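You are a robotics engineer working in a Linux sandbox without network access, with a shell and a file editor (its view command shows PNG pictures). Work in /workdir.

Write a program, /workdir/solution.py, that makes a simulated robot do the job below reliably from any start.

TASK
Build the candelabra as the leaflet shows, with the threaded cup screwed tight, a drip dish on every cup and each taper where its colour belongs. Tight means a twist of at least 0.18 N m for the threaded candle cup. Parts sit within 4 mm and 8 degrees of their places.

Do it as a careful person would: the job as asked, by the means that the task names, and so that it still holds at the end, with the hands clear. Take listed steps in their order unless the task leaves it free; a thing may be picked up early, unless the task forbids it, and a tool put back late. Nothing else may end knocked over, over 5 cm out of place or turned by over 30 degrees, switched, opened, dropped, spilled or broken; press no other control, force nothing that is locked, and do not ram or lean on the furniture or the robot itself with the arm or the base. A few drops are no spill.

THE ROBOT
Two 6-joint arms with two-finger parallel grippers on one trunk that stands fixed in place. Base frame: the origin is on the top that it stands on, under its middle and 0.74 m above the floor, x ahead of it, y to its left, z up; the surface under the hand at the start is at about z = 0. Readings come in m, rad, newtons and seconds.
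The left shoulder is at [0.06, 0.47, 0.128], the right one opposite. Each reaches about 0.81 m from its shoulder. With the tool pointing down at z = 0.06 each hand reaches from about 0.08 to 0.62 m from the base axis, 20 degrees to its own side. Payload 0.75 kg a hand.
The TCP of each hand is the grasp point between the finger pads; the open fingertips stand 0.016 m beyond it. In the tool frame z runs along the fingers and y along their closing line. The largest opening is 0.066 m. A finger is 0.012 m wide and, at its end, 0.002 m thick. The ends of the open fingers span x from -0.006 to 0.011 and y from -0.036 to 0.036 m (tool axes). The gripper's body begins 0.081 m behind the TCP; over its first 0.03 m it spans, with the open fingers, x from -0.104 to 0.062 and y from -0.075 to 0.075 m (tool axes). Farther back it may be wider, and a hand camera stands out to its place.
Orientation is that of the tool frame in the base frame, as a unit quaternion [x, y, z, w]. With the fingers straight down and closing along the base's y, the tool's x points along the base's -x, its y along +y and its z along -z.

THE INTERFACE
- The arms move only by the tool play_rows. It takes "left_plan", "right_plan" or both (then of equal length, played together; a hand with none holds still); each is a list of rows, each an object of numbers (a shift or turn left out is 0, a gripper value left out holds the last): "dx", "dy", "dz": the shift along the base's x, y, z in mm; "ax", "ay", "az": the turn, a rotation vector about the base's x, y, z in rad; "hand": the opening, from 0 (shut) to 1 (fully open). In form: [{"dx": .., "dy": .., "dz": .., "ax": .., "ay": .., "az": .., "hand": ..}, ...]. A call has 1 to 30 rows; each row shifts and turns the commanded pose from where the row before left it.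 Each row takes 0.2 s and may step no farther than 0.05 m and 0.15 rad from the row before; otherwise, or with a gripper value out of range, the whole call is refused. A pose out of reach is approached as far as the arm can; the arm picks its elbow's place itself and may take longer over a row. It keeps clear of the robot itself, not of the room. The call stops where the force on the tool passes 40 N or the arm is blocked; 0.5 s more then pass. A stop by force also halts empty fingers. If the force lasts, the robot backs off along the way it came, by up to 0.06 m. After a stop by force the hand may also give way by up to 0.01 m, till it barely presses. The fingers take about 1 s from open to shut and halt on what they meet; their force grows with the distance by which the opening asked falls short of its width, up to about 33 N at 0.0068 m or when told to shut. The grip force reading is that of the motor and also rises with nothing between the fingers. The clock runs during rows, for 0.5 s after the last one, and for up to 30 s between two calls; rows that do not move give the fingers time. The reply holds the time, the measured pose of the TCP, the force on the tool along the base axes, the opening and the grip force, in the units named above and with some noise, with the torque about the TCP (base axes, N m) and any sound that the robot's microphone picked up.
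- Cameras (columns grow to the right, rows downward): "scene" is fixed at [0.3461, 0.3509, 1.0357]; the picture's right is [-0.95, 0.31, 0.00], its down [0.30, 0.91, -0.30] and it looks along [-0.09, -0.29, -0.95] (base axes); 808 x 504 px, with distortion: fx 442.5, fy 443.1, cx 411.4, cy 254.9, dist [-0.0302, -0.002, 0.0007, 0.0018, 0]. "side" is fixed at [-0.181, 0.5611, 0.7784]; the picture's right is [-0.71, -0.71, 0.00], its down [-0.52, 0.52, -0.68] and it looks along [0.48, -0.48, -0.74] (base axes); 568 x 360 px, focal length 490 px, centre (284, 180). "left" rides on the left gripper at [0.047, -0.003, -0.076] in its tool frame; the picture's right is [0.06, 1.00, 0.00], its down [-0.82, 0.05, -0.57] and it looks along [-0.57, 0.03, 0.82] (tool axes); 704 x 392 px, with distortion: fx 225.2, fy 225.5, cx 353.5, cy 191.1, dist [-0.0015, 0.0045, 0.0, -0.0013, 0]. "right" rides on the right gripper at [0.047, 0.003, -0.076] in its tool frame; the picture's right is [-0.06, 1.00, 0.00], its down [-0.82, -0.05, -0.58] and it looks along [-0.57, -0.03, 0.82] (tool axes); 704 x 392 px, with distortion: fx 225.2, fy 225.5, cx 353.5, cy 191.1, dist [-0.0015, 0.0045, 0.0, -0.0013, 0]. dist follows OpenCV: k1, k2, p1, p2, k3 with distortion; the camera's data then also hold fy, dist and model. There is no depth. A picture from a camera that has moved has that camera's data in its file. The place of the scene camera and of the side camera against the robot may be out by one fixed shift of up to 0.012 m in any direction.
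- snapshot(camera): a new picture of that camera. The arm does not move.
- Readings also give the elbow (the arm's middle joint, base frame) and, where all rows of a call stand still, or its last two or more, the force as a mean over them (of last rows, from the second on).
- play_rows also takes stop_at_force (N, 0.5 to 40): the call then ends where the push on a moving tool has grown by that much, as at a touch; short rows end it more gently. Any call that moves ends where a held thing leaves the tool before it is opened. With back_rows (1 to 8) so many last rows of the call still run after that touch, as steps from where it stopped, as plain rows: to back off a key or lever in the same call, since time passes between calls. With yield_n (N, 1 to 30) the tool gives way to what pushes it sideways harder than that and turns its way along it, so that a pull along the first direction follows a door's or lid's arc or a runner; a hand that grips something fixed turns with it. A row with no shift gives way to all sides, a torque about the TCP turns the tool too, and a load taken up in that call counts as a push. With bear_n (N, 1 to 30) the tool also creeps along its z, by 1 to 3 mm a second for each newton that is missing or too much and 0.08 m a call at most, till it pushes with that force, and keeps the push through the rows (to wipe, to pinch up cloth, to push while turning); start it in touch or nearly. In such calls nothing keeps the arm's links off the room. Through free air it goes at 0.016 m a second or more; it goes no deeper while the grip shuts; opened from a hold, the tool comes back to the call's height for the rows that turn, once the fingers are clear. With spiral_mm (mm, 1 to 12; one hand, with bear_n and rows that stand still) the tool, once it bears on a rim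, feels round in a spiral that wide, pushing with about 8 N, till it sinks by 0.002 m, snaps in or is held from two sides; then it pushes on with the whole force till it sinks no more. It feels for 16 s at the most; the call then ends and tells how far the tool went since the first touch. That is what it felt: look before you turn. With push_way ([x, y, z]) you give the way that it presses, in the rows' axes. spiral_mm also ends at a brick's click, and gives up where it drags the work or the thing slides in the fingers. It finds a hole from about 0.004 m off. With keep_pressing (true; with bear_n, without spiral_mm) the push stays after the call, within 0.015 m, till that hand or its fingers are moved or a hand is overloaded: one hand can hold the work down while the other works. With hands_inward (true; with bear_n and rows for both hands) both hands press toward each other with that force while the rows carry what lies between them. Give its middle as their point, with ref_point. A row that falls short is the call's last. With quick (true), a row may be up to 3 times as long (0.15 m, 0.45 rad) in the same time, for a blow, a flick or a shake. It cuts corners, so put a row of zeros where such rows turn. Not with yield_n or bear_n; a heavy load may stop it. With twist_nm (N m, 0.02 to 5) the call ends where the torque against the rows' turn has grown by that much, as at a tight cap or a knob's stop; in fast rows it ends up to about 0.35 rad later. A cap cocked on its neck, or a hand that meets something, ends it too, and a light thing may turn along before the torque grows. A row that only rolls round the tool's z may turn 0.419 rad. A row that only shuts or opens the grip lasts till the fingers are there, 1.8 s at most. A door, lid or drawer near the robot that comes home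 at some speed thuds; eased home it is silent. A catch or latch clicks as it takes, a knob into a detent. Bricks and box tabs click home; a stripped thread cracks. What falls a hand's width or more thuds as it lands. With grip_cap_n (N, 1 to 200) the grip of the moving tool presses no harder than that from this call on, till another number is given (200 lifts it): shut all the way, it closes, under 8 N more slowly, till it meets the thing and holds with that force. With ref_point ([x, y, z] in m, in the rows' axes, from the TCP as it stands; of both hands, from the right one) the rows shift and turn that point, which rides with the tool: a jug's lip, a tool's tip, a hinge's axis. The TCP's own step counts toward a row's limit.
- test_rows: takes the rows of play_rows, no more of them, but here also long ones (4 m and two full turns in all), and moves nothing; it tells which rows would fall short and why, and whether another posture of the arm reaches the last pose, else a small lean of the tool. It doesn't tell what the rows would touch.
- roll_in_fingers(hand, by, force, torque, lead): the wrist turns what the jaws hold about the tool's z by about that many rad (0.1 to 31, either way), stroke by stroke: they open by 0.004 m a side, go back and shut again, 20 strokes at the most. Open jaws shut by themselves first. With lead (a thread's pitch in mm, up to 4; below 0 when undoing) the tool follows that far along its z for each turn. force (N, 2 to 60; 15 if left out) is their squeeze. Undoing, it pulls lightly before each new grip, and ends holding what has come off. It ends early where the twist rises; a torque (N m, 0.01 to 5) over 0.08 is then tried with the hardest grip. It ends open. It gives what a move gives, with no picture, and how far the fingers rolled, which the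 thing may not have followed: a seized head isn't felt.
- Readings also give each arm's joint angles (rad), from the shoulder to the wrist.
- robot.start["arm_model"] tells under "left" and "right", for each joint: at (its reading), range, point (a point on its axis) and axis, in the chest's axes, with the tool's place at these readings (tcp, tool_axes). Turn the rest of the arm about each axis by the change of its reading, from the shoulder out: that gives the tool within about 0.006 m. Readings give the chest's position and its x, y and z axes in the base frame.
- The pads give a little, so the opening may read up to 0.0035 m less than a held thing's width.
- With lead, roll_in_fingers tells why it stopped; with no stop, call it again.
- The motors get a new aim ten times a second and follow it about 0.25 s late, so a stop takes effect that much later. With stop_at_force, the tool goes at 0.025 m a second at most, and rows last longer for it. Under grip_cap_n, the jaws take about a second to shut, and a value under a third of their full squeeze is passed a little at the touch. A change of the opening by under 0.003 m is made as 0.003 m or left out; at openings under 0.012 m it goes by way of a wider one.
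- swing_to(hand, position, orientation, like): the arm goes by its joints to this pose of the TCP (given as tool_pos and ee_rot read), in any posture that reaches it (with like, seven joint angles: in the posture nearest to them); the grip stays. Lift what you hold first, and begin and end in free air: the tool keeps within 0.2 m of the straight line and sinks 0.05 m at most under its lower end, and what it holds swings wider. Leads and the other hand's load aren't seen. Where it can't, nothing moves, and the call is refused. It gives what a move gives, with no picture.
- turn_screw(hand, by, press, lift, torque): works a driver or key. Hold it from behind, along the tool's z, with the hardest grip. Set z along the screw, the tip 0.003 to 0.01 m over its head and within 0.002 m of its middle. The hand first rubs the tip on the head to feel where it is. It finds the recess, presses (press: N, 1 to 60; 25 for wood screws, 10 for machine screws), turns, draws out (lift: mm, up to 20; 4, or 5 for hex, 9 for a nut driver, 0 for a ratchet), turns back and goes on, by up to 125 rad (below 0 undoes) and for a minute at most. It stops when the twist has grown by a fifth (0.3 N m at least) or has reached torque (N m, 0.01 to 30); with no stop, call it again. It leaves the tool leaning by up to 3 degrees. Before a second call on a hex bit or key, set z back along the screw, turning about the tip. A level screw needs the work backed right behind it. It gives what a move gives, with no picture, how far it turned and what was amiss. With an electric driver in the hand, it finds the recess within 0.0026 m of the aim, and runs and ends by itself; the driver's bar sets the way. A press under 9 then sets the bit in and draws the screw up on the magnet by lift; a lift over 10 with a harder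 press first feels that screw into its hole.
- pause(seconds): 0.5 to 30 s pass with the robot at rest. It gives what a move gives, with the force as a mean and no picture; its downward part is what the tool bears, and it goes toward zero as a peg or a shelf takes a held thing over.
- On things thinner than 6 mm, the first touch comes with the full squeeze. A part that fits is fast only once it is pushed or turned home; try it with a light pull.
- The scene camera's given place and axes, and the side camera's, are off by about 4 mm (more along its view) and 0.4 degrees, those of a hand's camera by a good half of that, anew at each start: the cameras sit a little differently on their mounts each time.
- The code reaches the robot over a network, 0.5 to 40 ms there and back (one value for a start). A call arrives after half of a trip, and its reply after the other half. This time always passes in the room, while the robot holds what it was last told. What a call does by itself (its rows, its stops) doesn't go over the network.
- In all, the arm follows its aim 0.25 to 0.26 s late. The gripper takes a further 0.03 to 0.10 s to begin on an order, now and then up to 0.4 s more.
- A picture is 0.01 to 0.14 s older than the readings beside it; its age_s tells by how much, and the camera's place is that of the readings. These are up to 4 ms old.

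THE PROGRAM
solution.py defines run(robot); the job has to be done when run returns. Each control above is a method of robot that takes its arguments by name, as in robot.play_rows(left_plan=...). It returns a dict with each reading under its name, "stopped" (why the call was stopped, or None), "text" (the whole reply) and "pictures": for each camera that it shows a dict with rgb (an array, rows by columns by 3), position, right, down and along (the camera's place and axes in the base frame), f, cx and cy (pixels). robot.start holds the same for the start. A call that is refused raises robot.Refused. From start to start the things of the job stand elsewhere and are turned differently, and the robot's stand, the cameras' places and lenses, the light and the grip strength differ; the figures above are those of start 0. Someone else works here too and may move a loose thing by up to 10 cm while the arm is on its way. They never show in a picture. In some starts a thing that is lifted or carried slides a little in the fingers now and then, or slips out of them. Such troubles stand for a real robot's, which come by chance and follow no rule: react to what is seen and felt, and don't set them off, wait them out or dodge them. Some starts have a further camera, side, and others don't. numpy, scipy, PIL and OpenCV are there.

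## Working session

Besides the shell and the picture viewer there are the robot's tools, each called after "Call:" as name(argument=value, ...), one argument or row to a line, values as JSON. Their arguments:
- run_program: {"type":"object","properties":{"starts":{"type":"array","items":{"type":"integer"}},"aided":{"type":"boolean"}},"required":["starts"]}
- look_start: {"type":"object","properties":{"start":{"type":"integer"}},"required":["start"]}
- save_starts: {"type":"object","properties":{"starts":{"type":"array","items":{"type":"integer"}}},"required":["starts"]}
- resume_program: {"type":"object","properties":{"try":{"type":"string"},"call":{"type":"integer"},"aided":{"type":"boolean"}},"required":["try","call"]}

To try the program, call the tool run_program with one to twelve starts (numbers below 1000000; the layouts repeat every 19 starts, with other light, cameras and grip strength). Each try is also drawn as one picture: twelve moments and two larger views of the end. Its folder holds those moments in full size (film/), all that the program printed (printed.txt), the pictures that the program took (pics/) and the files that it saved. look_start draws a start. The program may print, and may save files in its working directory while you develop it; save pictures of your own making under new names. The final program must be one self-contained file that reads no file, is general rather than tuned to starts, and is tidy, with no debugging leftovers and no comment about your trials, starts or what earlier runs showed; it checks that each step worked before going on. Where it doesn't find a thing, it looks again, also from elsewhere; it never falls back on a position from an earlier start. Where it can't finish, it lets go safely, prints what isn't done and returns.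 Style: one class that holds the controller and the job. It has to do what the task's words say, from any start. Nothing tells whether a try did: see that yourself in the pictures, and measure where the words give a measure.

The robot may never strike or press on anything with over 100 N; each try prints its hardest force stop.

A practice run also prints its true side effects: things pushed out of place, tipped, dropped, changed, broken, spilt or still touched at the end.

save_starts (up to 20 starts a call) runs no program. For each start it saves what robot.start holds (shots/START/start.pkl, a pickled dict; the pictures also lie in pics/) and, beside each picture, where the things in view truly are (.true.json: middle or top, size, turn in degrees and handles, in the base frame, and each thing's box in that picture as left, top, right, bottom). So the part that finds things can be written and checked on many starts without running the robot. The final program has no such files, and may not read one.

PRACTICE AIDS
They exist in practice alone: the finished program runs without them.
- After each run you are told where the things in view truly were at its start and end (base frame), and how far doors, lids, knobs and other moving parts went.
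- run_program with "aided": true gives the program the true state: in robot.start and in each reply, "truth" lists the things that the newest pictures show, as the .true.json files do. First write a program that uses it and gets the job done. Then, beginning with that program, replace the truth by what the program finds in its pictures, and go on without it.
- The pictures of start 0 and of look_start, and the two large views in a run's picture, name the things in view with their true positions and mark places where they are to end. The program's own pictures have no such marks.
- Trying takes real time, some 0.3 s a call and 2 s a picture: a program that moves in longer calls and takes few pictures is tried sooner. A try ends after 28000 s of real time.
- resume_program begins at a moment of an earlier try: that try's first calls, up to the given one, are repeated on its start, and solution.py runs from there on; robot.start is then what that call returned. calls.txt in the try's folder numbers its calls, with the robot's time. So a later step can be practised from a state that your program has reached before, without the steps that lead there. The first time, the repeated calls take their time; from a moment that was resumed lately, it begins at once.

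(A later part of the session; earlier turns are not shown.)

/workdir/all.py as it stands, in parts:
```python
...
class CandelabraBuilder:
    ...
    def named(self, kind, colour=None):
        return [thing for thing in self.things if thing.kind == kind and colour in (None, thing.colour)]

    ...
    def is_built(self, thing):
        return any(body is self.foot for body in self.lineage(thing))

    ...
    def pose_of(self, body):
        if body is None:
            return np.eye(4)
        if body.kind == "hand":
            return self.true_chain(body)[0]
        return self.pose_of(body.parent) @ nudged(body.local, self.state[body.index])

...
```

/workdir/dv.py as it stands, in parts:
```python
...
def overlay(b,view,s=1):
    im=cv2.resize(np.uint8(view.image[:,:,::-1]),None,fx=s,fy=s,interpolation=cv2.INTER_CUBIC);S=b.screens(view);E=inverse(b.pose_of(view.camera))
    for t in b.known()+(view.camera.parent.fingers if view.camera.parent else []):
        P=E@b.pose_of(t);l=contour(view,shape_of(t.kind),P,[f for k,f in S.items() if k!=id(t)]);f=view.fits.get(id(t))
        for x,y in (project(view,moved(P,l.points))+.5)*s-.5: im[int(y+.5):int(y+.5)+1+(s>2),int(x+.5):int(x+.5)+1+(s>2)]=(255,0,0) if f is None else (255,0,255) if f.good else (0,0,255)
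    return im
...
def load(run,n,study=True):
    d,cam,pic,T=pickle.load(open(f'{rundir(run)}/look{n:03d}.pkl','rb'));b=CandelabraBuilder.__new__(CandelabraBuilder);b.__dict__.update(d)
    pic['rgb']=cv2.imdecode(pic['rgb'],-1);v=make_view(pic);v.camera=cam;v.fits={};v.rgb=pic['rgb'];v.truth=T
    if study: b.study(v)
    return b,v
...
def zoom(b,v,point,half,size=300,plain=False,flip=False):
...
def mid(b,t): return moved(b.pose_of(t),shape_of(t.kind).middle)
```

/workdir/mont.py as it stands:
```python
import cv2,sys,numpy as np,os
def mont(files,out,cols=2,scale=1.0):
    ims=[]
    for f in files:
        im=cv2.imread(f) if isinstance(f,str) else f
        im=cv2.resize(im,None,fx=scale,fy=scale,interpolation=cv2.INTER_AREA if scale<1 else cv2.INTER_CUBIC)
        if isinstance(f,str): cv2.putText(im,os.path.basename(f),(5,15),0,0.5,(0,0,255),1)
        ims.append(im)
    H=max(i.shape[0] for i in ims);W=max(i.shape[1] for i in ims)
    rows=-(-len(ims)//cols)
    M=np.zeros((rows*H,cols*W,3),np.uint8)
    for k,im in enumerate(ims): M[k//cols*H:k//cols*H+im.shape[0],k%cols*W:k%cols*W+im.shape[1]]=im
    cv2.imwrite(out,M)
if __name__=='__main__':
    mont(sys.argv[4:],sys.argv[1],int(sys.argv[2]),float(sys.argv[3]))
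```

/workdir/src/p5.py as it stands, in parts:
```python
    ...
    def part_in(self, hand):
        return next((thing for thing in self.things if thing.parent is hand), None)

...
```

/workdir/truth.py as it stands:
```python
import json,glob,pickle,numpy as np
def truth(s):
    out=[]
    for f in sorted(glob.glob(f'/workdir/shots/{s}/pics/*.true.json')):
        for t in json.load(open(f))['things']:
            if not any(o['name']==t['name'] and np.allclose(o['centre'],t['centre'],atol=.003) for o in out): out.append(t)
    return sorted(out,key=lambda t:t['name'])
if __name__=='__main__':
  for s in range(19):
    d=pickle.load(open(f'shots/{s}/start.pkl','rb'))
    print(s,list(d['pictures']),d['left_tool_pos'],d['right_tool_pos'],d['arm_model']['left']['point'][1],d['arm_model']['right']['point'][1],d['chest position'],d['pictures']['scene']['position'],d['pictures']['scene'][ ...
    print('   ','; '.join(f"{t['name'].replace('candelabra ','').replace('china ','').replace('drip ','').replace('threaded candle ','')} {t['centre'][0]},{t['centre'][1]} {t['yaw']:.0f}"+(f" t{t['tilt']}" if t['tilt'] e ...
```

```bash
cd /workdir && cat src/p6.py src/dev.py
```

```text
    def leaflet_steps(self):
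        """What goes where, in the leaflet's order; `entry` is how far above its seat a part meets its holder."""
        def step(kind, holder, place, entry, play, colour=None):
            lift = entry + (34 if holder is self.post and kind != "cup" else 20)
            return Record(kind=kind, colour=colour, holder=holder, place=place, entry=entry * MM, lift=lift * MM,
                          play=play * MM, part=None)

        long_arm, short_arm, cup = (self.named(kind)[0] for kind in ("long arm", "short arm", "cup"))
        steps = [step("long arm", self.post, np.eye(4), 68, 1.2),
                 step("bead", self.post, shift(0, 0, 18 * MM), 50, 1.0),
                 step("short arm", self.post, shift(0, 0, 42 * MM) @ turn(0, 0, np.pi / 2), 26, 1.2),
                 step("collar", self.post, shift(0, 0, 60 * MM), 8, 1.0),
                 step("cup", self.post, shift(0, 0, 70 * MM), 12, 0.6)]
        cups = [(long_arm, 110, "blue"), (long_arm, -110, "blue"), (short_arm, 80, "pink"), (short_arm, -80, "pink"),
                (cup, 0, "cream")]
        steps += [step("dish", holder, shift(x * MM, 0, 20 * MM), 26, 0.65) for holder, x, _ in cups]
        return steps + [step("taper", holder, shift(x * MM, 0, 22 * MM), 24, 0.45, colour) for holder, x, colour in cups]

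    def next_move(self, steps, layout, used):
        """Of the steps that the leaflet lets be next, the hardest one that can be done, and the best route for it."""
        steps = [step for step in steps if step.kind == steps[0].kind][:1 if steps[0].kind == "dish" else None]
        for stops in range(3):
            moves = []
            for step in steps:
                seat = layout[id(step.holder)][1] @ step.place
                parts = [part for part in self.named(step.kind, step.colour) if id(part) in layout and id(part) not in used]
                routes = list(filter(None, (self.route(part, seat, step.lift, layout, stops) for part in parts)))
                moves += [(step, min(routes, key=self.cost_of))] if routes else []
            if moves:
                return max(moves, key=lambda move: self.cost_of(move[1]))
        return steps[0], None

    def steps_left(self):
        return [step for step in self.steps if step.part is None]

    def built_ids(self):
        return {id(thing) for thing in self.things if self.is_built(thing)}

    def rehearse(self, layout, limit):
        """The cost of all steps that are left, gone through in the mind; infinite if one can't be done."""
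        layout, steps, used, cost = dict(layout), self.steps_left(), self.built_ids(), 0
        while steps:
            step, route = self.next_move(steps, layout, used)
            if route is None:
                return np.inf
            used.add(id(route[-1].part))
            around = self.obstacles({key: entry for key, entry in layout.items() if key not in used})
            room = around.query(moved(route[-1].target, shape_of(step.kind).cloud), distance_upper_bound=0.1)[0].min()
            cost += self.cost_of(route) + 30 * np.exp(-room / (8 * MM))
            if cost >= limit or room < 10 * MM:
                return np.inf
            layout[id(route[-1].part)] = step.kind, route[-1].target
            steps = [other for other in steps if other is not step]
        return cost

    # Finding things.

    @staticmethod
    def lookout(hand, inward, radius, height):
        """A pose with the fingers down, `inward` degrees round from straight ahead of the shoulder."""
        way = -np.sign(hand.shoulder[1]) * inward * DEGREE
        return shift(*hand.shoulder[:2], height) @ turn(0, 0, way) @ shift(radius, 0, 0) @ pointing(0)

    def stand_aside(self, hand):
        aside = self.lookout(hand, -30, 0.19, 0.28)
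        if np.linalg.norm((self.pose_of(hand) - aside)[:3, 3]) > 0.05:
            self.travel(hand, aside)

    def take_turn(self, hand):
        """Clears the other hand out of the way."""
        self.stand_aside(self.other(hand))

    def viewpoints(self, hand, point, distance):
        """Poses from which the hand's camera sees a point well, with the fingertips `distance` short of it."""
        obstacles, options = self.obstacles(self.layout()), []
        for azimuth in range(0, 360, 20):
            for tilt in (10, 27, 45):
                tool = shift(*point) @ turn(0, 0, azimuth * DEGREE) @ pointing(tilt * DEGREE) @ shift(0, 0, -FINGERTIP - distance)
                cost = strain(hand, self.postures_for(hand, tool)) + ((tilt - 27) / 25) ** 2
                if cost < np.inf and clearance(obstacles, placed(tool, hand_spheres(66)), 0.03) > 0.02:
                    options.append((cost, tool))
        return [tool for _, tool in sorted(options, key=lambda option: option[0])]

    def calibrate_camera(self, hand, view):
        """Finds where a hand's camera sits from the fingertips that it shows."""
        tips = [self.new_body(finger.kind + "tip", hand, finger.local, colour="dark") for finger in hand.fingers]
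        for _ in range(3):
            for tip in tips:
                self.confirm(view, tip, {None: screen(shape_of(tip.kind), np.eye(4))})

    def scan(self, camera, least=0.62):
        """Takes a picture, and searches it for what is missing."""
        view, leaflet = self.view_of(camera), self.named("leaflet")[0]
        self.study(view)
        fit = view.fits.get(id(leaflet))
        if fit is not None and not fit.good:
            local, leaflet.local = leaflet.local, None
            self.claim(view, least)
            leaflet.local = local if leaflet.local is None else leaflet.local
        else:
            self.claim(view, least)
        return view

    def survey(self):
        """Looks the table over with all cameras."""
        for hand in self.hands:
            self.stand_aside(hand)
        for camera in self.fixed_cameras:
            self.scan(camera)
        for hand in self.hands:
            for inward in (20, 70):
                self.travel(hand, self.lookout(hand, inward, 0.22, 0.27))
                self.calibrate_camera(hand, self.scan(hand.camera))
            self.stand_aside(hand)

    def lacking(self):
        return [thing for thing in self.missing() if thing.kind not in ("leaflet", "rack")]

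    def cameras_for_search(self):
        """Brings one camera after the other into place: near where a thing was last seen, then all over the table."""
        places = [thing.last_seen * [1, 1, 0] for thing in self.lacking() if thing.last_seen is not None]
        for hand in self.hands:
            if any(np.linalg.norm(self.pose_of(hand)[:2, 3] - place[:2]) < 0.15 for place in places):
                yield hand.camera
        for hand in self.hands:
            self.stand_aside(hand)
        yield from self.fixed_cameras
        for place in places + [np.array([x, y, 0]) for x in (0.2, 0.45) for y in (-0.3, 0, 0.3)]:
            for hand in self.hands:
                for tool in self.viewpoints(hand, place + [0, 0, 0.1], 0.12)[:1]:
                    if self.part_in(hand) is None:
                        self.take_turn(hand)
                        self.travel(hand, tool)
                        yield hand.camera

    def search(self):
        """Looks for the parts that are missing till all are found, the second time round in any attitude."""
        for least in (0.62, 0.52):
            for camera in self.cameras_for_search() if self.lacking() else ():
                self.scan(camera, least)
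                if not self.lacking():
                    return
            for thing in self.lacking():
                thing.fallen = True

    def find_post_turn(self):
        """Looks at the square post from close by with both hands to learn how it is turned."""
        for hand in self.hands:
            for tool in self.viewpoints(hand, moved(self.pose_of(self.post), [0, 0, 0.075]), 0.04)[:1]:
                self.take_turn(hand)
                self.travel(hand, tool)
                view = self.look(hand, self.foot)
                if not self.post_turn_known():
                    self.fit_post_turn(view)
        if not self.post_turn_known():
            raise RuntimeError("the post can't be seen")
        self.arranged = False

    def fit_post_turn(self, view):
        """Tries all turns of the post, judged by the long arm once that is on it."""
        witness = self.steps[0].part or self.post
        screens = [faces for key, faces in self.screens(view).items() if key not in (id(witness), id(self.post))]
        pose, jacobian = self.seen_from(view.camera, self.foot)
        prior = carry(88 * MM * pose[:3, 2]) @ jacobian
        prior = prior @ self.covariance @ prior.T + both(pose) @ np.diag(spread(0.3, 0.3, 0, 5) ** 2) @ both(pose).T
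        fits = [align(view, colour_map(view, "brass"), shape_of(witness.kind),
                      pose @ shift(0, 0, 88 * MM) @ turn(0, 0, yaw * DEGREE), prior, screens) for yaw in range(0, 180, 9)]
        best = max(filter(None, fits), key=lambda fit: fit.support, default=None)
        if best:
            yaw = np.arctan2(*(inverse(pose) @ best.pose)[1::-1, 0])
            self.attach(self.post, self.foot, self.pose_of(self.foot) @ shift(0, 0, 88 * MM) @ turn(0, 0, yaw), spread(0, spin=5))
            self.confirm(view, witness)

    # The job.

    def arrange(self):
        """Chooses how the arms go on the square post; moves the foot if the job can't be done where it stands."""
        layout, foot, built = self.layout(), self.pose_of(self.foot), self.built_ids()
        around = self.obstacles({key: entry for key, entry in layout.items() if key not in built})
        offsets = [np.zeros(3)] + [radius * way for radius in (0.04, 0.08, 0.13) for way in ring(1, 0, 12)]
        offsets.sort(key=lambda offset: np.linalg.norm(offset) + 0.6 * np.linalg.norm((foot[:3, 3] + offset)[:2] - BEST_STAND))
        for offset in [np.zeros(3)] + [offset for offset in offsets if offset.any()]:
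            stand, leg = shift(*offset) @ foot, None
            there = {key: (kind, shift(*offset) @ pose if key in built else pose) for key, (kind, pose) in layout.items()}
            if offset.any():
                if around.query(moved(stand, shape_of("foot").cloud))[0].min() < 15 * MM:
                    continue
                leg = self.shifting(offset, layout)
            screwing = self.site("cup", stand @ shift(0, 0, 158 * MM), grasps_of("cup", "screw"), self.steps[4].lift, around)
            if offset.any() and leg is None or screwing.bounds.min() > 3:
                continue
            best, chosen = np.inf, None
            for quarter in (0,) if self.steps[0].part else (0, 1):
                post = there[id(self.post)][1] @ turn(0, 0, quarter * np.pi / 2)
                cost = self.rehearse({**there, id(self.post): ("post", post)}, best)
                self.note("arrange", offset, quarter, cost, screwing.bounds.min())
                if cost < best:
                    best, chosen = cost, quarter
            if chosen is not None:
                self.post.local = self.post.local @ turn(0, 0, chosen * np.pi / 2)
                if leg:
                    self.pick(leg)
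                    self.set_down(leg)
                break
        self.arranged = True

    def shifting(self, offset, layout):
        """The best way to move the foot by an offset without turning it."""
        foot, obstacles = self.pose_of(self.foot), self.obstacles(layout, without=self.foot)
        source = self.site("foot", foot, grasps_of("foot", "carry"), HOVER, obstacles)

        def best(side, index):
            tool = shift(*offset) @ source.best(side, index)[1]
            postures = self.postures_for(self.hands[side], np.array([tool, shift(0, 0, HOVER) @ tool]))
            return strain(self.hands[side], postures).sum(), tool

        return self.transfer(self.foot, source, Record(bounds=0, best=best))

    def pick(self, leg):
        """Takes a part and lifts it."""
        hand, part = leg.hand, leg.part
        self.take_turn(hand)
        self.travel(hand, shift(0, 0, HOVER) @ leg.take, leg.grasp.opening)
        self.loosen(part, self.doubt_about(part, 1))
        for height in (20 * MM, 0):
            self.look(hand, part)
            change = difference(self.pose_of(part), leg.source)
            if np.linalg.norm(change[:3]) > 12 * MM:
                raise RuntimeError(f"the {part.kind} has moved")
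            self.reach(hand, shift(0, 0, height) @ self.pose_of(part) @ inverse(leg.source) @ leg.take)
        self.set_opening(hand, 0)
        hand.grasp = leg.grasp
        self.note("grip", part.kind, hand.gap * 1000)
        if not self.holds(hand):
            self.let_go(hand)
            self.loosen(part, self.doubt_about(part, 5))
            raise RuntimeError(f"the fingers missed the {part.kind}")
        held = inverse(self.pose_of(hand)) @ self.pose_of(part)
        held[1, 3] -= moved(held @ inverse(leg.source) @ leg.take @ inverse(leg.grasp.pose), leg.grasp.point)[1]
        self.attach(part, hand, self.pose_of(hand) @ held, np.array([1.2 * MM, 0.4 * MM, 1.2 * MM, 1.5 * DEGREE, 2 * DEGREE, 1.5 * DEGREE]))
        self.rise(hand, HOVER)
        self.look(hand, part)

    def let_go(self, hand):
        opening, hand.grasp = hand.grasp.opening - 4, None
        self.set_opening(hand, opening)

    def tool_for(self, hand, pose):
        """The tool's pose at which the held part has the given one."""
        return pose @ inverse(self.pose_of(self.part_in(hand))) @ self.pose_of(hand)

    def set_down(self, leg):
        """Sets the held part down on the table."""
        hand, part = leg.hand, leg.part
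        self.travel(hand, self.tool_for(hand, shift(0, 0, HOVER) @ leg.target))
        self.loosen(part, self.doubt_about(part, 0.7))
        self.look(hand, part)
        self.reach(hand, self.tool_for(hand, shift(0, 0, 8 * MM) @ leg.target))
        self.sink(hand, (self.pose_of(part) - leg.target)[2, 3] + 2.5 * MM)
        self.note("down", difference(self.pose_of(part), leg.target))
        rest = shift(*(self.pose_of(part) - leg.target)[:2, 3], 0) @ leg.target
        self.let_go(hand)
        if part is self.foot:
            rest = self.pose_of(part)
            rest = shift(*rest[:2, 3], 0) @ turn(0, 0, np.arctan2(*rest[1::-1, 0]))
            self.loosen(self.post, spread(0, spin=3))
        self.attach(part, None, rest, self.resting_spread(part, rest, 3, 3))
        part.fallen = part.fallen or part.kind == "cup"
        if 0.5 < rest[2, 2] < 0.98:
            self.lose(part)
        self.rise(hand, HOVER)
        if part.local is not None:
            self.look(hand, part)

    def put_aside(self, hand):
        """Sets down what a hand holds at a free spot, as upright as it can."""
        part, obstacles = self.part_in(hand), self.obstacles(self.layout())
        grasp = Record(**{**vars(hand.grasp), "pose": inverse(self.pose_of(part)) @ self.pose_of(hand)})
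        for tilt in (0, *RESTS.get(part.kind, ())):
            for stand in self.stands(part.kind, self.free_spots(part.kind, obstacles), tilt):
                tool = self.site(part.kind, stand, [grasp], HOVER, obstacles).best(int(hand is self.hands[1]), 0)[1]
                if tool is not None:
                    return self.set_down(Record(hand=hand, part=part, target=tool @ inverse(grasp.pose)))
        raise RuntimeError(f"there is no room to set the {part.kind} down")

    def seat(self, leg, step):
        """Brings the held part to its seat and lets go of it there."""
        hand, part, holder = leg.hand, leg.part, step.holder
        place = inverse(leg.frame) @ leg.target

        def seat(height):
            return self.pose_of(holder) @ shift(0, 0, height) @ place

        def miss(height):
            return difference(seat(height), self.pose_of(part))

        self.travel(hand, self.tool_for(hand, seat(step.lift)))
        self.loosen(part, self.doubt_about(part, 0.7))
        self.loosen(self.foot, spread(1.5))
        self.look(hand, part, holder)
        self.reach(hand, self.tool_for(hand, seat(step.entry + 12 * MM)), 2 * MM)
        for attempt in range(12):
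            self.line_up(hand, step, seat)
            self.sink(hand, 5 * MM - miss(step.entry)[2])
            self.note("lowered", miss(step.entry))
            self.loosen(part, self.doubt_about(part, 0.5))
            self.loosen(self.foot, spread(0.5))
            self.look(hand, part, holder)
            self.note("entered", miss(step.entry))
            if miss(step.entry)[2] > 2.8 * MM or part.kind == "cup":
                break
            self.trim(hand, [0, 0, 8 * MM])
        else:
            raise RuntimeError(f"the {part.kind} doesn't go into its place")
        if part.kind == "cup":
            self.tighten(hand)
        else:
            for _ in range(8):
                error = miss(0)
                self.note("down", error)
                if error[2] > -0.8 * MM:
                    break
                self.sink(hand, min(1.2 * MM - error[2], 20 * MM), 0.6 * error[:2])
            self.loosen(part, self.doubt_about(part, 0.5))
            self.look(hand, part, holder)
            self.note("seated", miss(0))
        self.let_go(hand)
        self.attach(part, holder, seat(0), spread(0.6, 0.6, 1.5, 2 * part.kind.endswith("arm")))
        self.loosen(self.foot, spread(1.5))
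        self.loosen(self.post, spread(0, spin=1.5))
        step.part = part
        self.rise(hand, HOVER)
        self.look(hand, part)
        self.note("left", miss(0))

    def line_up(self, hand, step, seat):
        """Steers the held part by eye till it hangs just over the place where it meets its holder."""
        part = self.part_in(hand)

        def miss():
            return difference(seat(step.entry + 3.5 * MM), self.pose_of(part))

        def lined_up():
            return np.hypot(*miss()[:2]) < step.play and abs(miss()[2]) < 2 * MM

        for _ in range(10):
            self.look(hand, part, step.holder)
            error = miss()
            self.note("line", error)
            if np.hypot(*error[3:5]) > 2.5 * DEGREE or np.hypot(*error[:2]) > 4 * MM or (
                    abs(error[5]) > 2 * DEGREE and part.kind.endswith("arm")):
                self.glide(hand, self.tool_for(hand, seat(step.entry + 8 * MM)), step=4 * MM)
            elif lined_up():
                return
            for _ in range(5):
                self.trim(hand, 0.7 * miss()[:3])
                self.note("   trim", miss())
                if lined_up():
                    break
        raise RuntimeError(f"the {part.kind} can't be lined up")

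    def tighten(self, hand):
        grasp, hand.grasp = hand.grasp, None
        for _ in range(4):
            reply = self.robot.roll_in_fingers(hand=hand.name, by=25, force=15, torque=TIGHTENING_TORQUE, lead=1.25)
            self.accept(hand, reply)
            self.note(reply["text"])
            if reply["stopped"]:
                break
        hand.command, hand.grasp = hand.reading, grasp

    def note(self, *values):
        pass

    def recover(self):
        """Gets the hands up and empty after something went wrong."""
        for hand in self.hands:
            if self.pose_of(hand)[2, 3] < hand.free_height - 10 * MM:
                self.rise(hand, hand.free_height - self.pose_of(hand)[2, 3])
        for hand in self.hands:
            if self.part_in(hand):
                self.search()
                self.take_turn(hand)
                self.put_aside(hand)

    def advance(self):
        """Does a step, or the next thing on the way to it."""
        self.recover()
        self.search()
        if self.foot.local is None:
            raise RuntimeError("the foot isn't found")
        if not self.post_turn_known():
            self.find_post_turn()
        if not self.arranged:
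            self.arrange()
        step, route = self.next_move(self.steps_left(), self.layout(), self.built_ids())
        if route is None:
            self.arranged = False
            raise RuntimeError(f"no {step.kind} can be brought to its place")
        leg = route[0]
        leg.frame = self.pose_of(step.holder)
        self.note("leg", step.kind, leg.hand.name, len(route), leg.cost, np.degrees(np.arccos(-leg.take[2, 2])))
        self.pick(leg)
        if leg.seating:
            self.seat(leg, step)
        else:
            self.set_down(leg)

    def work(self):
        tries, left = 0, len(self.steps_left())
        while self.steps_left() and tries < 10:
            try:
                self.advance()
            except RuntimeError as trouble:
                print(f"Trouble: {trouble}.")
                self.note("TROUBLE", trouble)
            tries, left = (tries + 1 if len(self.steps_left()) == left else 0), len(self.steps_left())

    def build(self):
        self.survey()
        self.work()
        self.recover()
        for hand in self.hands:
            self.stand_aside(hand)


def run(robot):
    CandelabraBuilder(robot).build()


# ---- development tail
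import pickle, time, traceback, os
def fmt(v):
    if isinstance(v,np.ndarray) and v.shape==(6,): return '[%.1f %.1f %.1f | %.1f %.1f %.1f]'%(*(v[:3]*1000),*np.degrees(v[3:]))
    if isinstance(v,np.ndarray): return str(np.round(v,3).tolist())
    return '%.2f'%v if isinstance(v,float) else str(v)
LOG=open('log.txt','w');RESUME=None
class Tap:
    def __init__(s,robot): s.r=robot;s.start=robot.start;s.n=0;s.t=0;s.Refused=robot.Refused;s.calls=[];s.last=None
    def __getattr__(s,name):
        def call(**kw):
            s.n+=1;r=getattr(s.r,name)(**kw);s.t=r.get('time_s',s.t);s.last=r
            s.calls.append((s.n,name,kw,{k:v for k,v in r.items() if k!='pictures'}))
            return r
        return call
def say(*v):
    LOG.write('%d %.0fs '%(TAP.n,TAP.t)+' '.join(map(fmt,v))+'\n');LOG.flush()
class Dev(CandelabraBuilder):
    def note(s,*v): s.flush();say(*v)
    def dump(s): return {k:x for k,x in s.__dict__.items() if k not in('robot','pending')}
    def view_of(s,camera):
        s.flush();v=super().view_of(camera);pic=dict(TAP.last['pictures'][camera.kind]);pic['rgb']=cv2.imencode('.png',pic['rgb'])[1]
        pickle.dump((s.dump(),camera,pic,TAP.last.get('truth')),open('look%03d.pkl'%TAP.n,'wb'));s.pending=(TAP.n,v,TAP.last.get('truth'));return v
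    def flush(s):
        if not getattr(s,'pending',None): return
        n,v,T=s.pending;s.pending=None
        LOG.write('   look %d %s: '%(n,v.camera.kind)+' '.join('%s%s%.0f'%(t.kind[:3],'+' if v.fits[id(t)].good else '!',v.fits[id(t)].agreement*100) for t in s.things if v.fits.get(id(t)))+(' MISSING '+','.join(t.kind for t in s.missing()) if s.missing() else '')+'\n')
    def play(s,*a,**k): s.flush();return super().play(*a,**k)
    def advance(s):
        pickle.dump(s.dump(),open('chk%03d.pkl'%TAP.n,'wb'));say('CHK');return super().advance()
def run(robot):
    global TAP
    TAP=Tap(robot);t0=time.time();c0=time.process_time()
    try:
        if RESUME:
            b=Dev.__new__(Dev);d=pickle.load(open(RESUME[0],'rb'));b.__dict__.update(d[0] if isinstance(d,tuple) else d);b.robot=TAP;TAP.n=RESUME[1];b.survey=lambda:None
            del b.survey;AGAIN(b)
        else: b=Dev(TAP);MAIN(b)
        b.flush()
    except Exception: say(traceback.format_exc());print(traceback.format_exc()[-600:])
    pickle.dump(TAP.calls,open('calls.pkl','wb'));pickle.dump(b.dump(),open('end.pkl','wb'))
    say('real %.0f cpu %.0f'%(time.time()-t0,time.process_time()-c0))
def MAIN(b): b.build()
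def AGAIN(b): b.work();b.recover();[b.stand_aside(h) for h in b.hands]
```

```bash
cd /workdir && cat L.sh z1.py dv.py ed.py; ls runs | tail -8; ls runs/018_start12 | head -5
```

```text
#!/bin/bash
# L.sh RUN lo hi [all|look] : log lines between call numbers
awk -v lo=$2 -v hi=$3 -v all=$4 '{n=($1=="look")?$2:$1; if(n+0>=lo && n+0<=hi && ($1=="look" || $2 ~ /^[0-9]+s$/) && (all=="all" || (all=="look" && $3!="trim" && $3!="line") || ($1!="look" && $3!="trim" && $3!="line" && $3!="CHK"))) print}' /workdir/runs/$1*/log.txt | sed 's/  */ /g' | cut -c1-170
from dv import *
import sys
ims=[]
for a in sys.argv[1:]:
    run,n,kind,half=a.split(':');b,v=load(run,int(n));ts=b.named(kind);E=b.pose_of(v.camera.parent or v.camera)[:3,3];t=min([t for t in ts if t.local is not None],key=lambda t:np.linalg.norm(mid(b,t)-E))
    ims.append(zoom(b,v,mid(b,t),float(half)*MM,380))
while len(ims)%3: ims.append(ims[0]*0)
cv2.imwrite('v/z.png',np.vstack([np.hstack(ims[i:i+3]) for i in range(0,len(ims),3)]))
import pickle,json,time,sys,glob
for f in sorted(glob.glob('/workdir/src/p?.py')): pass
exec(compile(''.join(open(f).read() for f in sorted(glob.glob('/workdir/src/p?.py'))),'/workdir/all.py','exec'))
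from truth import truth
from mont import mont
np.set_printoptions(precision=2,suppress=True,linewidth=170)
TN={'foot':'candelabra foot','long arm':'long candelabra arm','short arm':'short candelabra arm','bead':'china bead','collar':'china collar','dish':'drip dish','cup':'threaded candle cup'}
def tname(t): return t.colour+' taper' if t.kind=='taper' else TN.get(t.kind)
def terr(T,thing,pose):
    c=moved(pose,shape_of(thing.kind).middle);d=[np.linalg.norm((c-t['centre'])[:2]) for t in T if t['name']==tname(thing)]
    return min(d)*1000 if d else -1
def overlay(b,view,s=1):
    im=cv2.resize(np.uint8(view.image[:,:,::-1]),None,fx=s,fy=s,interpolation=cv2.INTER_CUBIC);S=b.screens(view);E=inverse(b.pose_of(view.camera))
    for t in b.known()+(view.camera.parent.fingers if view.camera.parent else []):
        P=E@b.pose_of(t);l=contour(view,shape_of(t.kind),P,[f for k,f in S.items() if k!=id(t)]);f=view.fits.get(id(t))
        for x,y in (project(view,moved(P,l.points))+.5)*s-.5: im[int(y+.5):int(y+.5)+1+(s>2),int(x+.5):int(x+.5)+1+(s>2)]=(255,0,0) if f is None else (255,0,255) if f.good else (0,0,255)
    return im
import os
def rundir(r): return sorted(glob.glob(f'/workdir/runs/{r}*'))[0] if not os.path.isdir(str(r)) else r
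def load(run,n,study=True):
    d,cam,pic,T=pickle.load(open(f'{rundir(run)}/look{n:03d}.pkl','rb'));b=CandelabraBuilder.__new__(CandelabraBuilder);b.__dict__.update(d)
    pic['rgb']=cv2.imdecode(pic['rgb'],-1);v=make_view(pic);v.camera=cam;v.fits={};v.rgb=pic['rgb'];v.truth=T
    if study: b.study(v)
    return b,v
def looks(run): return sorted(int(f[-7:-4]) for f in glob.glob(rundir(run)+'/look*.pkl'))
def zoom(b,v,point,half,size=300,plain=False,flip=False):
    X=moved(inverse(b.pose_of(v.camera)),np.array(point));c=project(v,X);r=half*v.focal[0]/X[2];s=size/2/r
    im=cv2.warpAffine(v.rgb[:,:,::-1],np.array([[s,0,size/2-c[0]*s],[0,s,size/2-c[1]*s]]),(size,size),flags=cv2.INTER_CUBIC)
    if not plain:
      S=b.screens(v);E=inverse(b.pose_of(v.camera))
      for t in b.known()+(v.camera.parent.fingers if v.camera.parent else []):
        P=E@b.pose_of(t);l=contour(v,shape_of(t.kind),P,[f for k,f in S.items() if k!=id(t)]);f=v.fits.get(id(t))
        for (x,y),rim in zip((project(v,moved(P,l.points))-c)*s+size/2,l.rim):
            if 0<x<size-1 and 0<y<size-1: im[int(y):int(y)+2,int(x):int(x)+2]=(255,255,0) if f is None else ((255,0,255) if rim else (255,0,0)) if f.good else (0,0,255)
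    return im
def mid(b,t): return moved(b.pose_of(t),shape_of(t.kind).middle)
def sub(f,a,b,n=1):
    f='/workdir/src/'+f+'.py';s=open(f).read();assert s.count(a)>=1,(f,a);assert n==0 or s.count(a)==1,('many',f,a);open(f,'w').write(s.replace(a,b))
def between(f,a,b,new):
    f='/workdir/src/'+f+'.py';s=open(f).read();i=s.index(a);j=s.index(b,i+1) if b else len(s);open(f,'w').write(s[:i]+new+s[j:])
013_start3
014_start3
015_start10
016_start3
017_start7
018_start12
018_start3
018_start8
calls.pkl
calls.txt
chk015.pkl
chk055.pkl
chk083.pkl
```

```bash
cd /workdir && ./L.sh 018_start12 140 200 all | cut -c1-220
```

```text
 look 140 left: lea+100 foo+95 lon+75 sho+70 bea+95 col+68 tap+100 tap+100 tap+86 tap+89 tap+100 rac+71 dis+82 dis+87 dis+77 pos+72
140 234s left [0.3 -0.4 0.3 | -0.2 0.3 0.0]
140 234s CHK
140 234s leg cup left 2 1.78 43.95
 look 142 left: cup+77
 look 146 left: cup+86
149 246s grip cup 26.30
 look 151 left: cup+84
 look 153 left: lea+82 cup+87
155 258s down [1.3 1.0 0.3 | -0.0 -0.1 0.0]
158 262s CHK
 look 158 left: lea+86 cup+71
158 262s leg cup left 1 1.61 0.08
 look 160 left: lea+95 foo+98 cup+79
 look 164 left: lea+89 cup+63
169 276s grip cup 27.20
 look 171 left: lea+92 foo+94 cup+83
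 look 173 left: lea+100 foo+95 lon+77 sho+79 cup+80 bea+94 col+87 tap+100 dis+88 dis+78 dis+69
 look 176 left: lea+100 foo+96 lon+75 sho+71 cup+79 bea+90 col+92 tap+79 dis+84 dis+87 dis+59
176 286s line [-0.6 -0.2 -6.8 | -0.1 0.2 -0.3]
177 288s trim [-0.8 0.1 -5.3 | 0.1 0.3 -0.4]
178 289s trim [0.2 -0.2 -0.9 | 0.0 0.2 -0.3]
 look 179 left: lea+100 foo+96 lon+73 sho+73 cup+81 bea+91 col+89 tap!100 dis+80 dis+73 dis+56
179 289s line [0.0 -0.1 -0.9 | 0.0 0.3 -0.4]
180 291s lowered [0.3 -0.4 4.6 | 0.1 0.4 -0.3]
 look 181 left: lea+100 foo+96 lon+72 sho+65 cup+77 bea+88 col+90 dis+83 dis+79 dis+58
181 291s entered [0.4 -0.3 4.8 | -0.2 0.2 -0.4]
182 314s accept the grip shut on nothing 1, -0.415, 0.4149]
182 314s time_s: 313.9
 look 185 left: foo+97 lon+86 sho+77 cup!19 bea+96 col+78 tap+85 tap+96 rac+89 dis+98 dis+80 dis+77 dis+89
185 317s left [-0.0 0.0 -0.0 | 0.0 0.0 0.0]
185 317s CHK
185 317s leg dish left 1 1.58 26.98
 look 187 left: tap!6 tap!27 dis+82 dis+76
 look 191 left: dis+87 dis+58
194 329s grip dish 51.10
 look 196 left: tap!24 tap!4 dis+75 dis+77
 look 198 left: lea+100 sho!40 col+70 tap+86 rac+76 dis!25 dis+81 dis+57 MISSING foot
198 336s TROUBLE the foot isn't where it was
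198 336s CHK
 look 199 left: lea+95 tap+56 rac+76 dis!7 dis+81 dis+60 MISSING foot
```

```bash
cd /workdir && python - <<'E'
from dv import *
calls=pickle.load(open('runs/018_start12/calls.pkl','rb'))
for n,name,kw,r in calls:
    if n in(182,): print(n,name,kw,r['text'][:1500])
ims=[]
for n in (181,185,198):
    b,v=load('018_start12',n);ims.append(overlay(b,v,1))
ims.append(ims[0]*0)
cv2.imwrite('v/z.png',np.vstack([np.hstack(ims[:2]),np.hstack(ims[2:])]))
E
ls runs/018_start12/film | head -20
```

```text
182 roll_in_fingers {'hand': 'left', 'by': 25, 'force': 15, 'torque': 0.28, 'lead': 1.25} time_s: 313.9
left_tool_pos: [0.3613, 0.0641, 0.2135]
left_ee_rot: [0.96, 0.28, -0.022, 0.01]
left_wrist_force: [-4.6, 7.4, -3.8]
left_mean force: [-5.52, 7.45, -4.65]
left_ft_torque: [-0.2, -0.06, -0.02]
left_finger_gap: 0.0
left_gripper_force: 22.9
left_joint angles: [0.913, 0.567, 0.0, 0.787, 0.049, 1.782, -1.651]
left_elbow: [0.1889, 0.3029, 0.349]
right_tool_pos: [0.2186, -0.576, 0.2945]
right_ee_rot: [0.224, 0.974, -0.029, 0.011]
right_wrist_force: [-0.4, 0.6, -0.3]
right_mean force: [-0.17, 0.01, -0.06]
right_ft_torque: [-0.02, -0.01, -0.02]
right_finger_gap: 0.066
right_gripper_force: 0.0
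right_joint angles: [-0.539, -0.553, 0.0, 1.857, -0.049, 1.798, -0.101]
right_elbow: [-0.0321, -0.415, 0.4149]
chest position: [-0.0002, 0.0, 0.1281]
chest axes: [[1.0, 0.0, 0.0], [0.0, 1.0, 0.0], [0.0, 0.0, 1.0]]
heard: thud
fingers rolled: 2.443
strokes: 2
stopped: the grip shut on nothing
00_0s.png
01_49s.png
02_119s.png
03_192s.png
04_314s.png
05_475s.png
06_687s.png
07_827s.png
08_1000s.png
09_1167s.png
10_1324s.png
11_1551s.png
```

View /workdir/v/z.png

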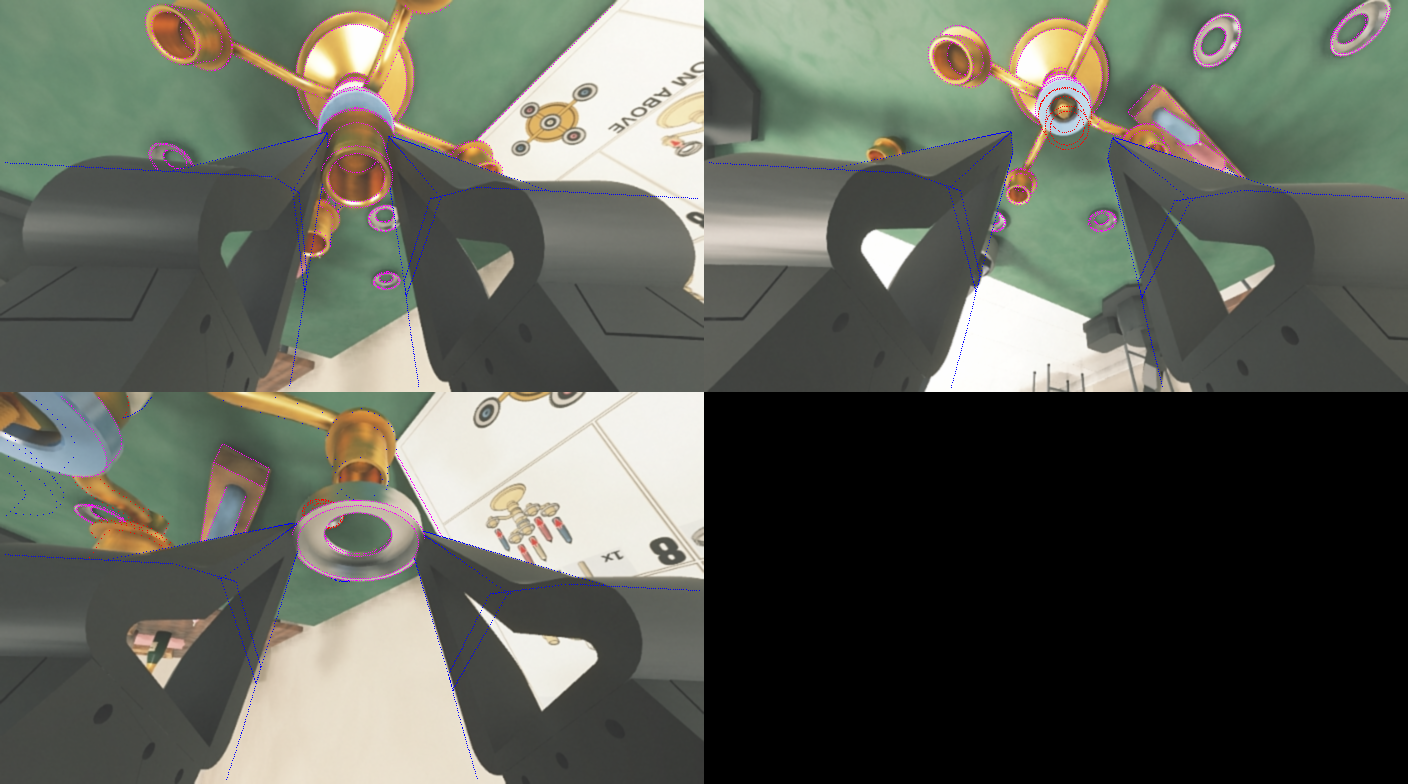

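```bash
cd /workdir && grep -h -B1 "foot isn't" runs/018_start12/log.txt runs/018_start8/log.txt | grep look | cut -c1-170; python - <<'E'
from dv import *
ims=[]
for r,n in (('018_start12',198),('018_start12',251),('018_start12',300),('018_start8',332),('018_start8',414)):
    try: b,v=load(r,n)
    except Exception as e: print(e);continue
    ims.append(overlay(b,v,1))
    print(r,n,[(t.kind,f.good,int(f.size),round(f.agreement,2),round(float(f.table),2),round(float(f.colour),2)) for t in b.things if b.is_built(t) and (f:=v.fits.get(id(t)))])
ims.append(ims[0]*0)
cv2.imwrite('v/z.png',np.vstack([np.hstack(ims[i:i+2]) for i in (0,2,4)]))
E
```

```text
   look 198 left: lea+100 sho!40 col+70 tap+86 rac+76 dis!25 dis+81 dis+57 MISSING foot
   look 224 right: lea+59 foo+87 lon+65 sho!46 cup!20 bea+85 col+84 MISSING foot
   look 251 left: lea+100 sho!45 col+76 tap+92 rac+73 dis!25 dis+81 dis!50 MISSING foot
   look 300 left: lea+56 sho!37 bea!42 col+80 tap+75 rac+79 dis+77 dis+79 dis!31 MISSING foot
   look 344 left: lea+85 sho!48 col+80 tap+83 rac+72 dis!48 dis+90 dis+81 dis!50 MISSING foot
   look 385 left: lea+100 sho!55 col+72 tap+85 rac+73 dis!31 dis+81 dis!47 MISSING foot
   look 435 left: lea+57 lon!36 sho!27 bea!35 col+74 tap+63 rac+76 dis+70 dis+79 dis!36 MISSING foot
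   look 481 left: lea+90 sho!49 col+73 tap+85 rac+75 dis!39 dis+64 dis+74 dis!54 MISSING foot
   look 576 right: lea+60 foo+74 lon+63 sho+67 cup!32 bea!54 col!42 dis+69 dis!49 MISSING foot
   look 640 right: lea+97 foo+80 lon!38 bea!36 col+74 dis+66 MISSING foot
   look 332 left: foo+86 lon!36 sho!51 cup+86 bea+90 col+93 tap+93 tap+89 tap+100 tap+92 rac+68 dis+79 dis+90 dis!34 dis+81 MISSING foot
   look 414 right: foo+85 lon!40 sho!50 cup+84 bea+90 col+81 dis!40 dis!36 dis!18 MISSING foot
018_start12 198 [('short arm', np.False_, 66, np.float64(0.39), 0.0, 0.76), ('collar', np.True_, 61, np.float64(0.7), 0.0, 0.88)]
018_start12 251 [('short arm', np.False_, 62, np.float64(0.34), 0.0, 0.75), ('collar', np.True_, 60, np.float64(0.72), 0.0, 0.89)]
018_start12 300 [('short arm', np.False_, 45, np.float64(0.11), 0.0, 0.37), ('bead', np.False_, 42, np.float64(0.29), 0.01, 0.42), ('collar', np.True_, 66, np.float64(0.86), 0.0, 0.7)]
018_start8 332 [('foot', np.True_, 115, np.float64(0.88), 0.0, 0.83), ('long arm', np.True_, 89, np.float64(0.64), 0.01, 0.7), ('short arm', np.True_, 214, np.float64(0.56), 0.05, 0.67), ('cup', np.True_, 66, np.float64(0.92), 0.0, 0.54), ('bead', np.True_, 47, np.float64(0.89), 0.0, 0.66), ('collar', np.True_, 59, np.float64(0.92), 0.0, 0.85), ('dish', np.False_, 94, np.float64(0.43), 0.12, 0.3)]
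018_start8 414 [('foot', np.True_, 70, np.float64(0.81), 0.0, 0.73), ('short arm', np.True_, 261, np.float64(0.57), 0.01, 0.59), ('cup', np.True_, 56, np.float64(0.79), 0.0, 0.81), ('bead', np.True_, 70, np.float64(0.87), 0.02, 0.29), ('collar', np.True_, 83, np.float64(0.78), 0.02, 0.5), ('dish', np.False_, 175, np.float64(0.48), 0.01, 0.65), ('dish', np.False_, 47, np.float64(0.21), 0.02, 0.63)]
```

View /workdir/v/z.png

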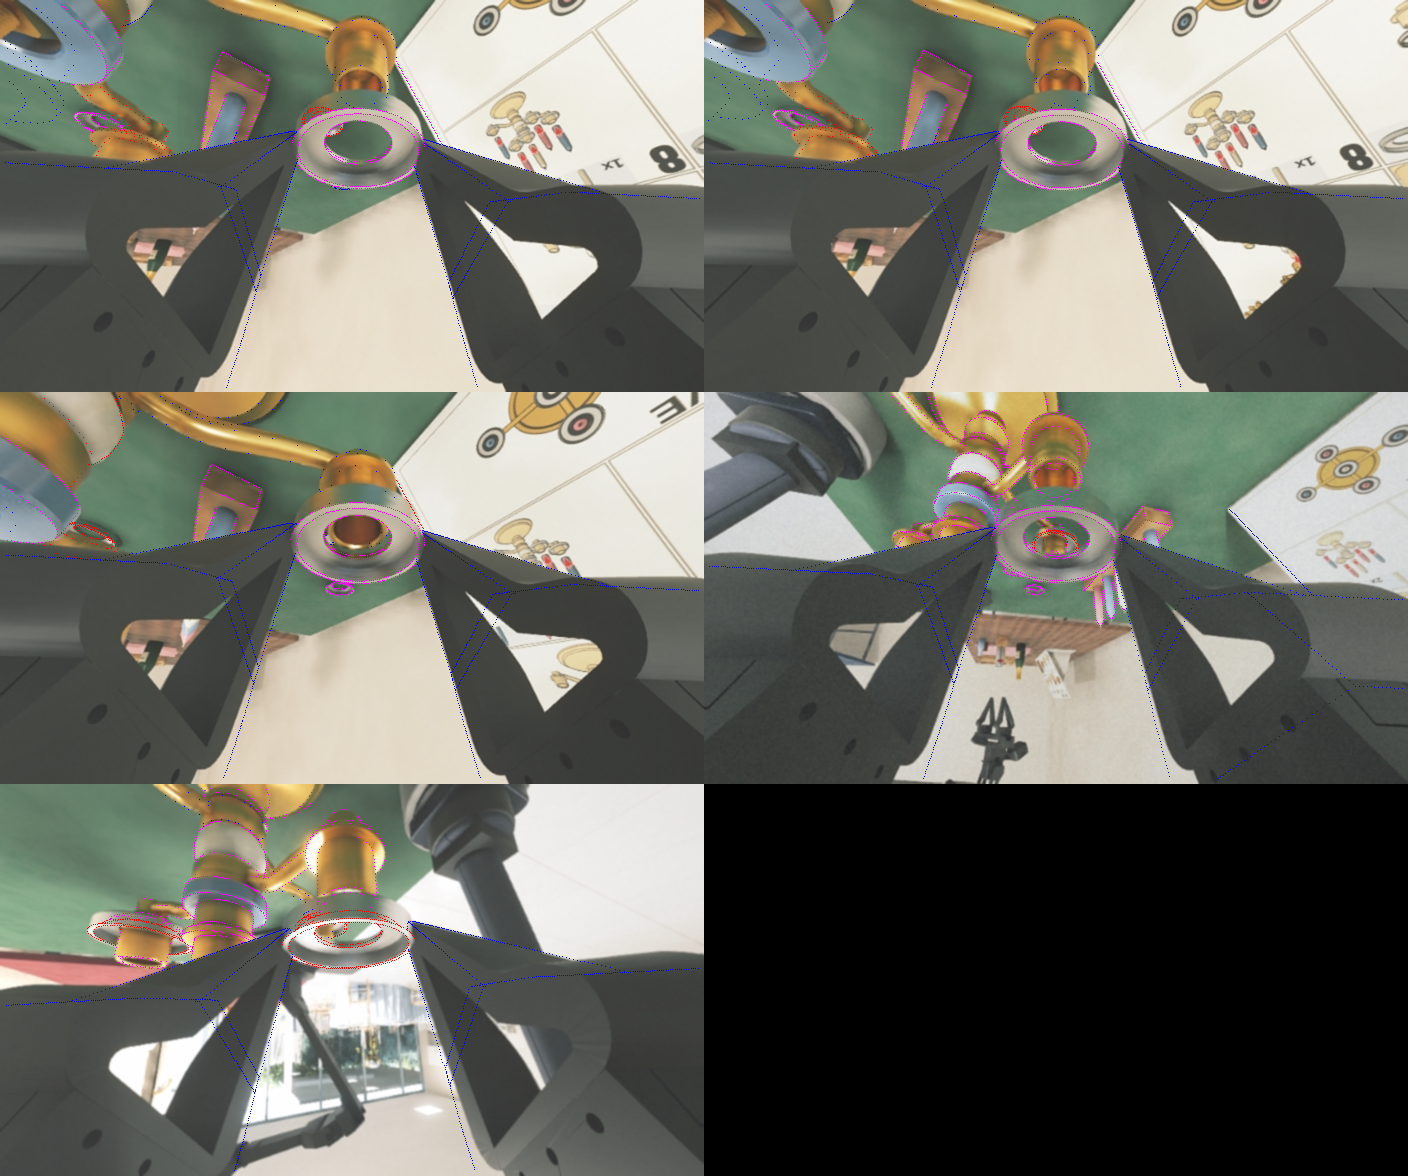

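```bash
cd /workdir && python - <<'E'
from dv import *
ims=[]
for r,n in (('018_start12',198),('018_start8',332),('018_start8',414)):
    b,v=load(r,n)
    h=v.camera.parent;d=b.part_in(h)
    ims.append(zoom(b,v,mid(b,d),0.036,460,plain=True))
b,v=load('018_start8',414)
d=[t for t in b.named('dish') if b.is_built(t)]
for t in d[:1]: ims.append(zoom(b,v,mid(b,t),0.04,460,plain=True))
b,v=load('018_start12',191);h=v.camera.parent;t=min(b.named('dish'),key=lambda t:np.linalg.norm(mid(b,t)-b.pose_of(h)[:3,3]));ims.append(zoom(b,v,mid(b,t),0.036,460,plain=True));ims.append(zoom(b,v,mid(b,t),0.036,460))
cv2.imwrite('v/z.png',np.vstack([np.hstack(ims[i:i+3]) for i in (0,3)]))
E
```

```text
(no output)
```

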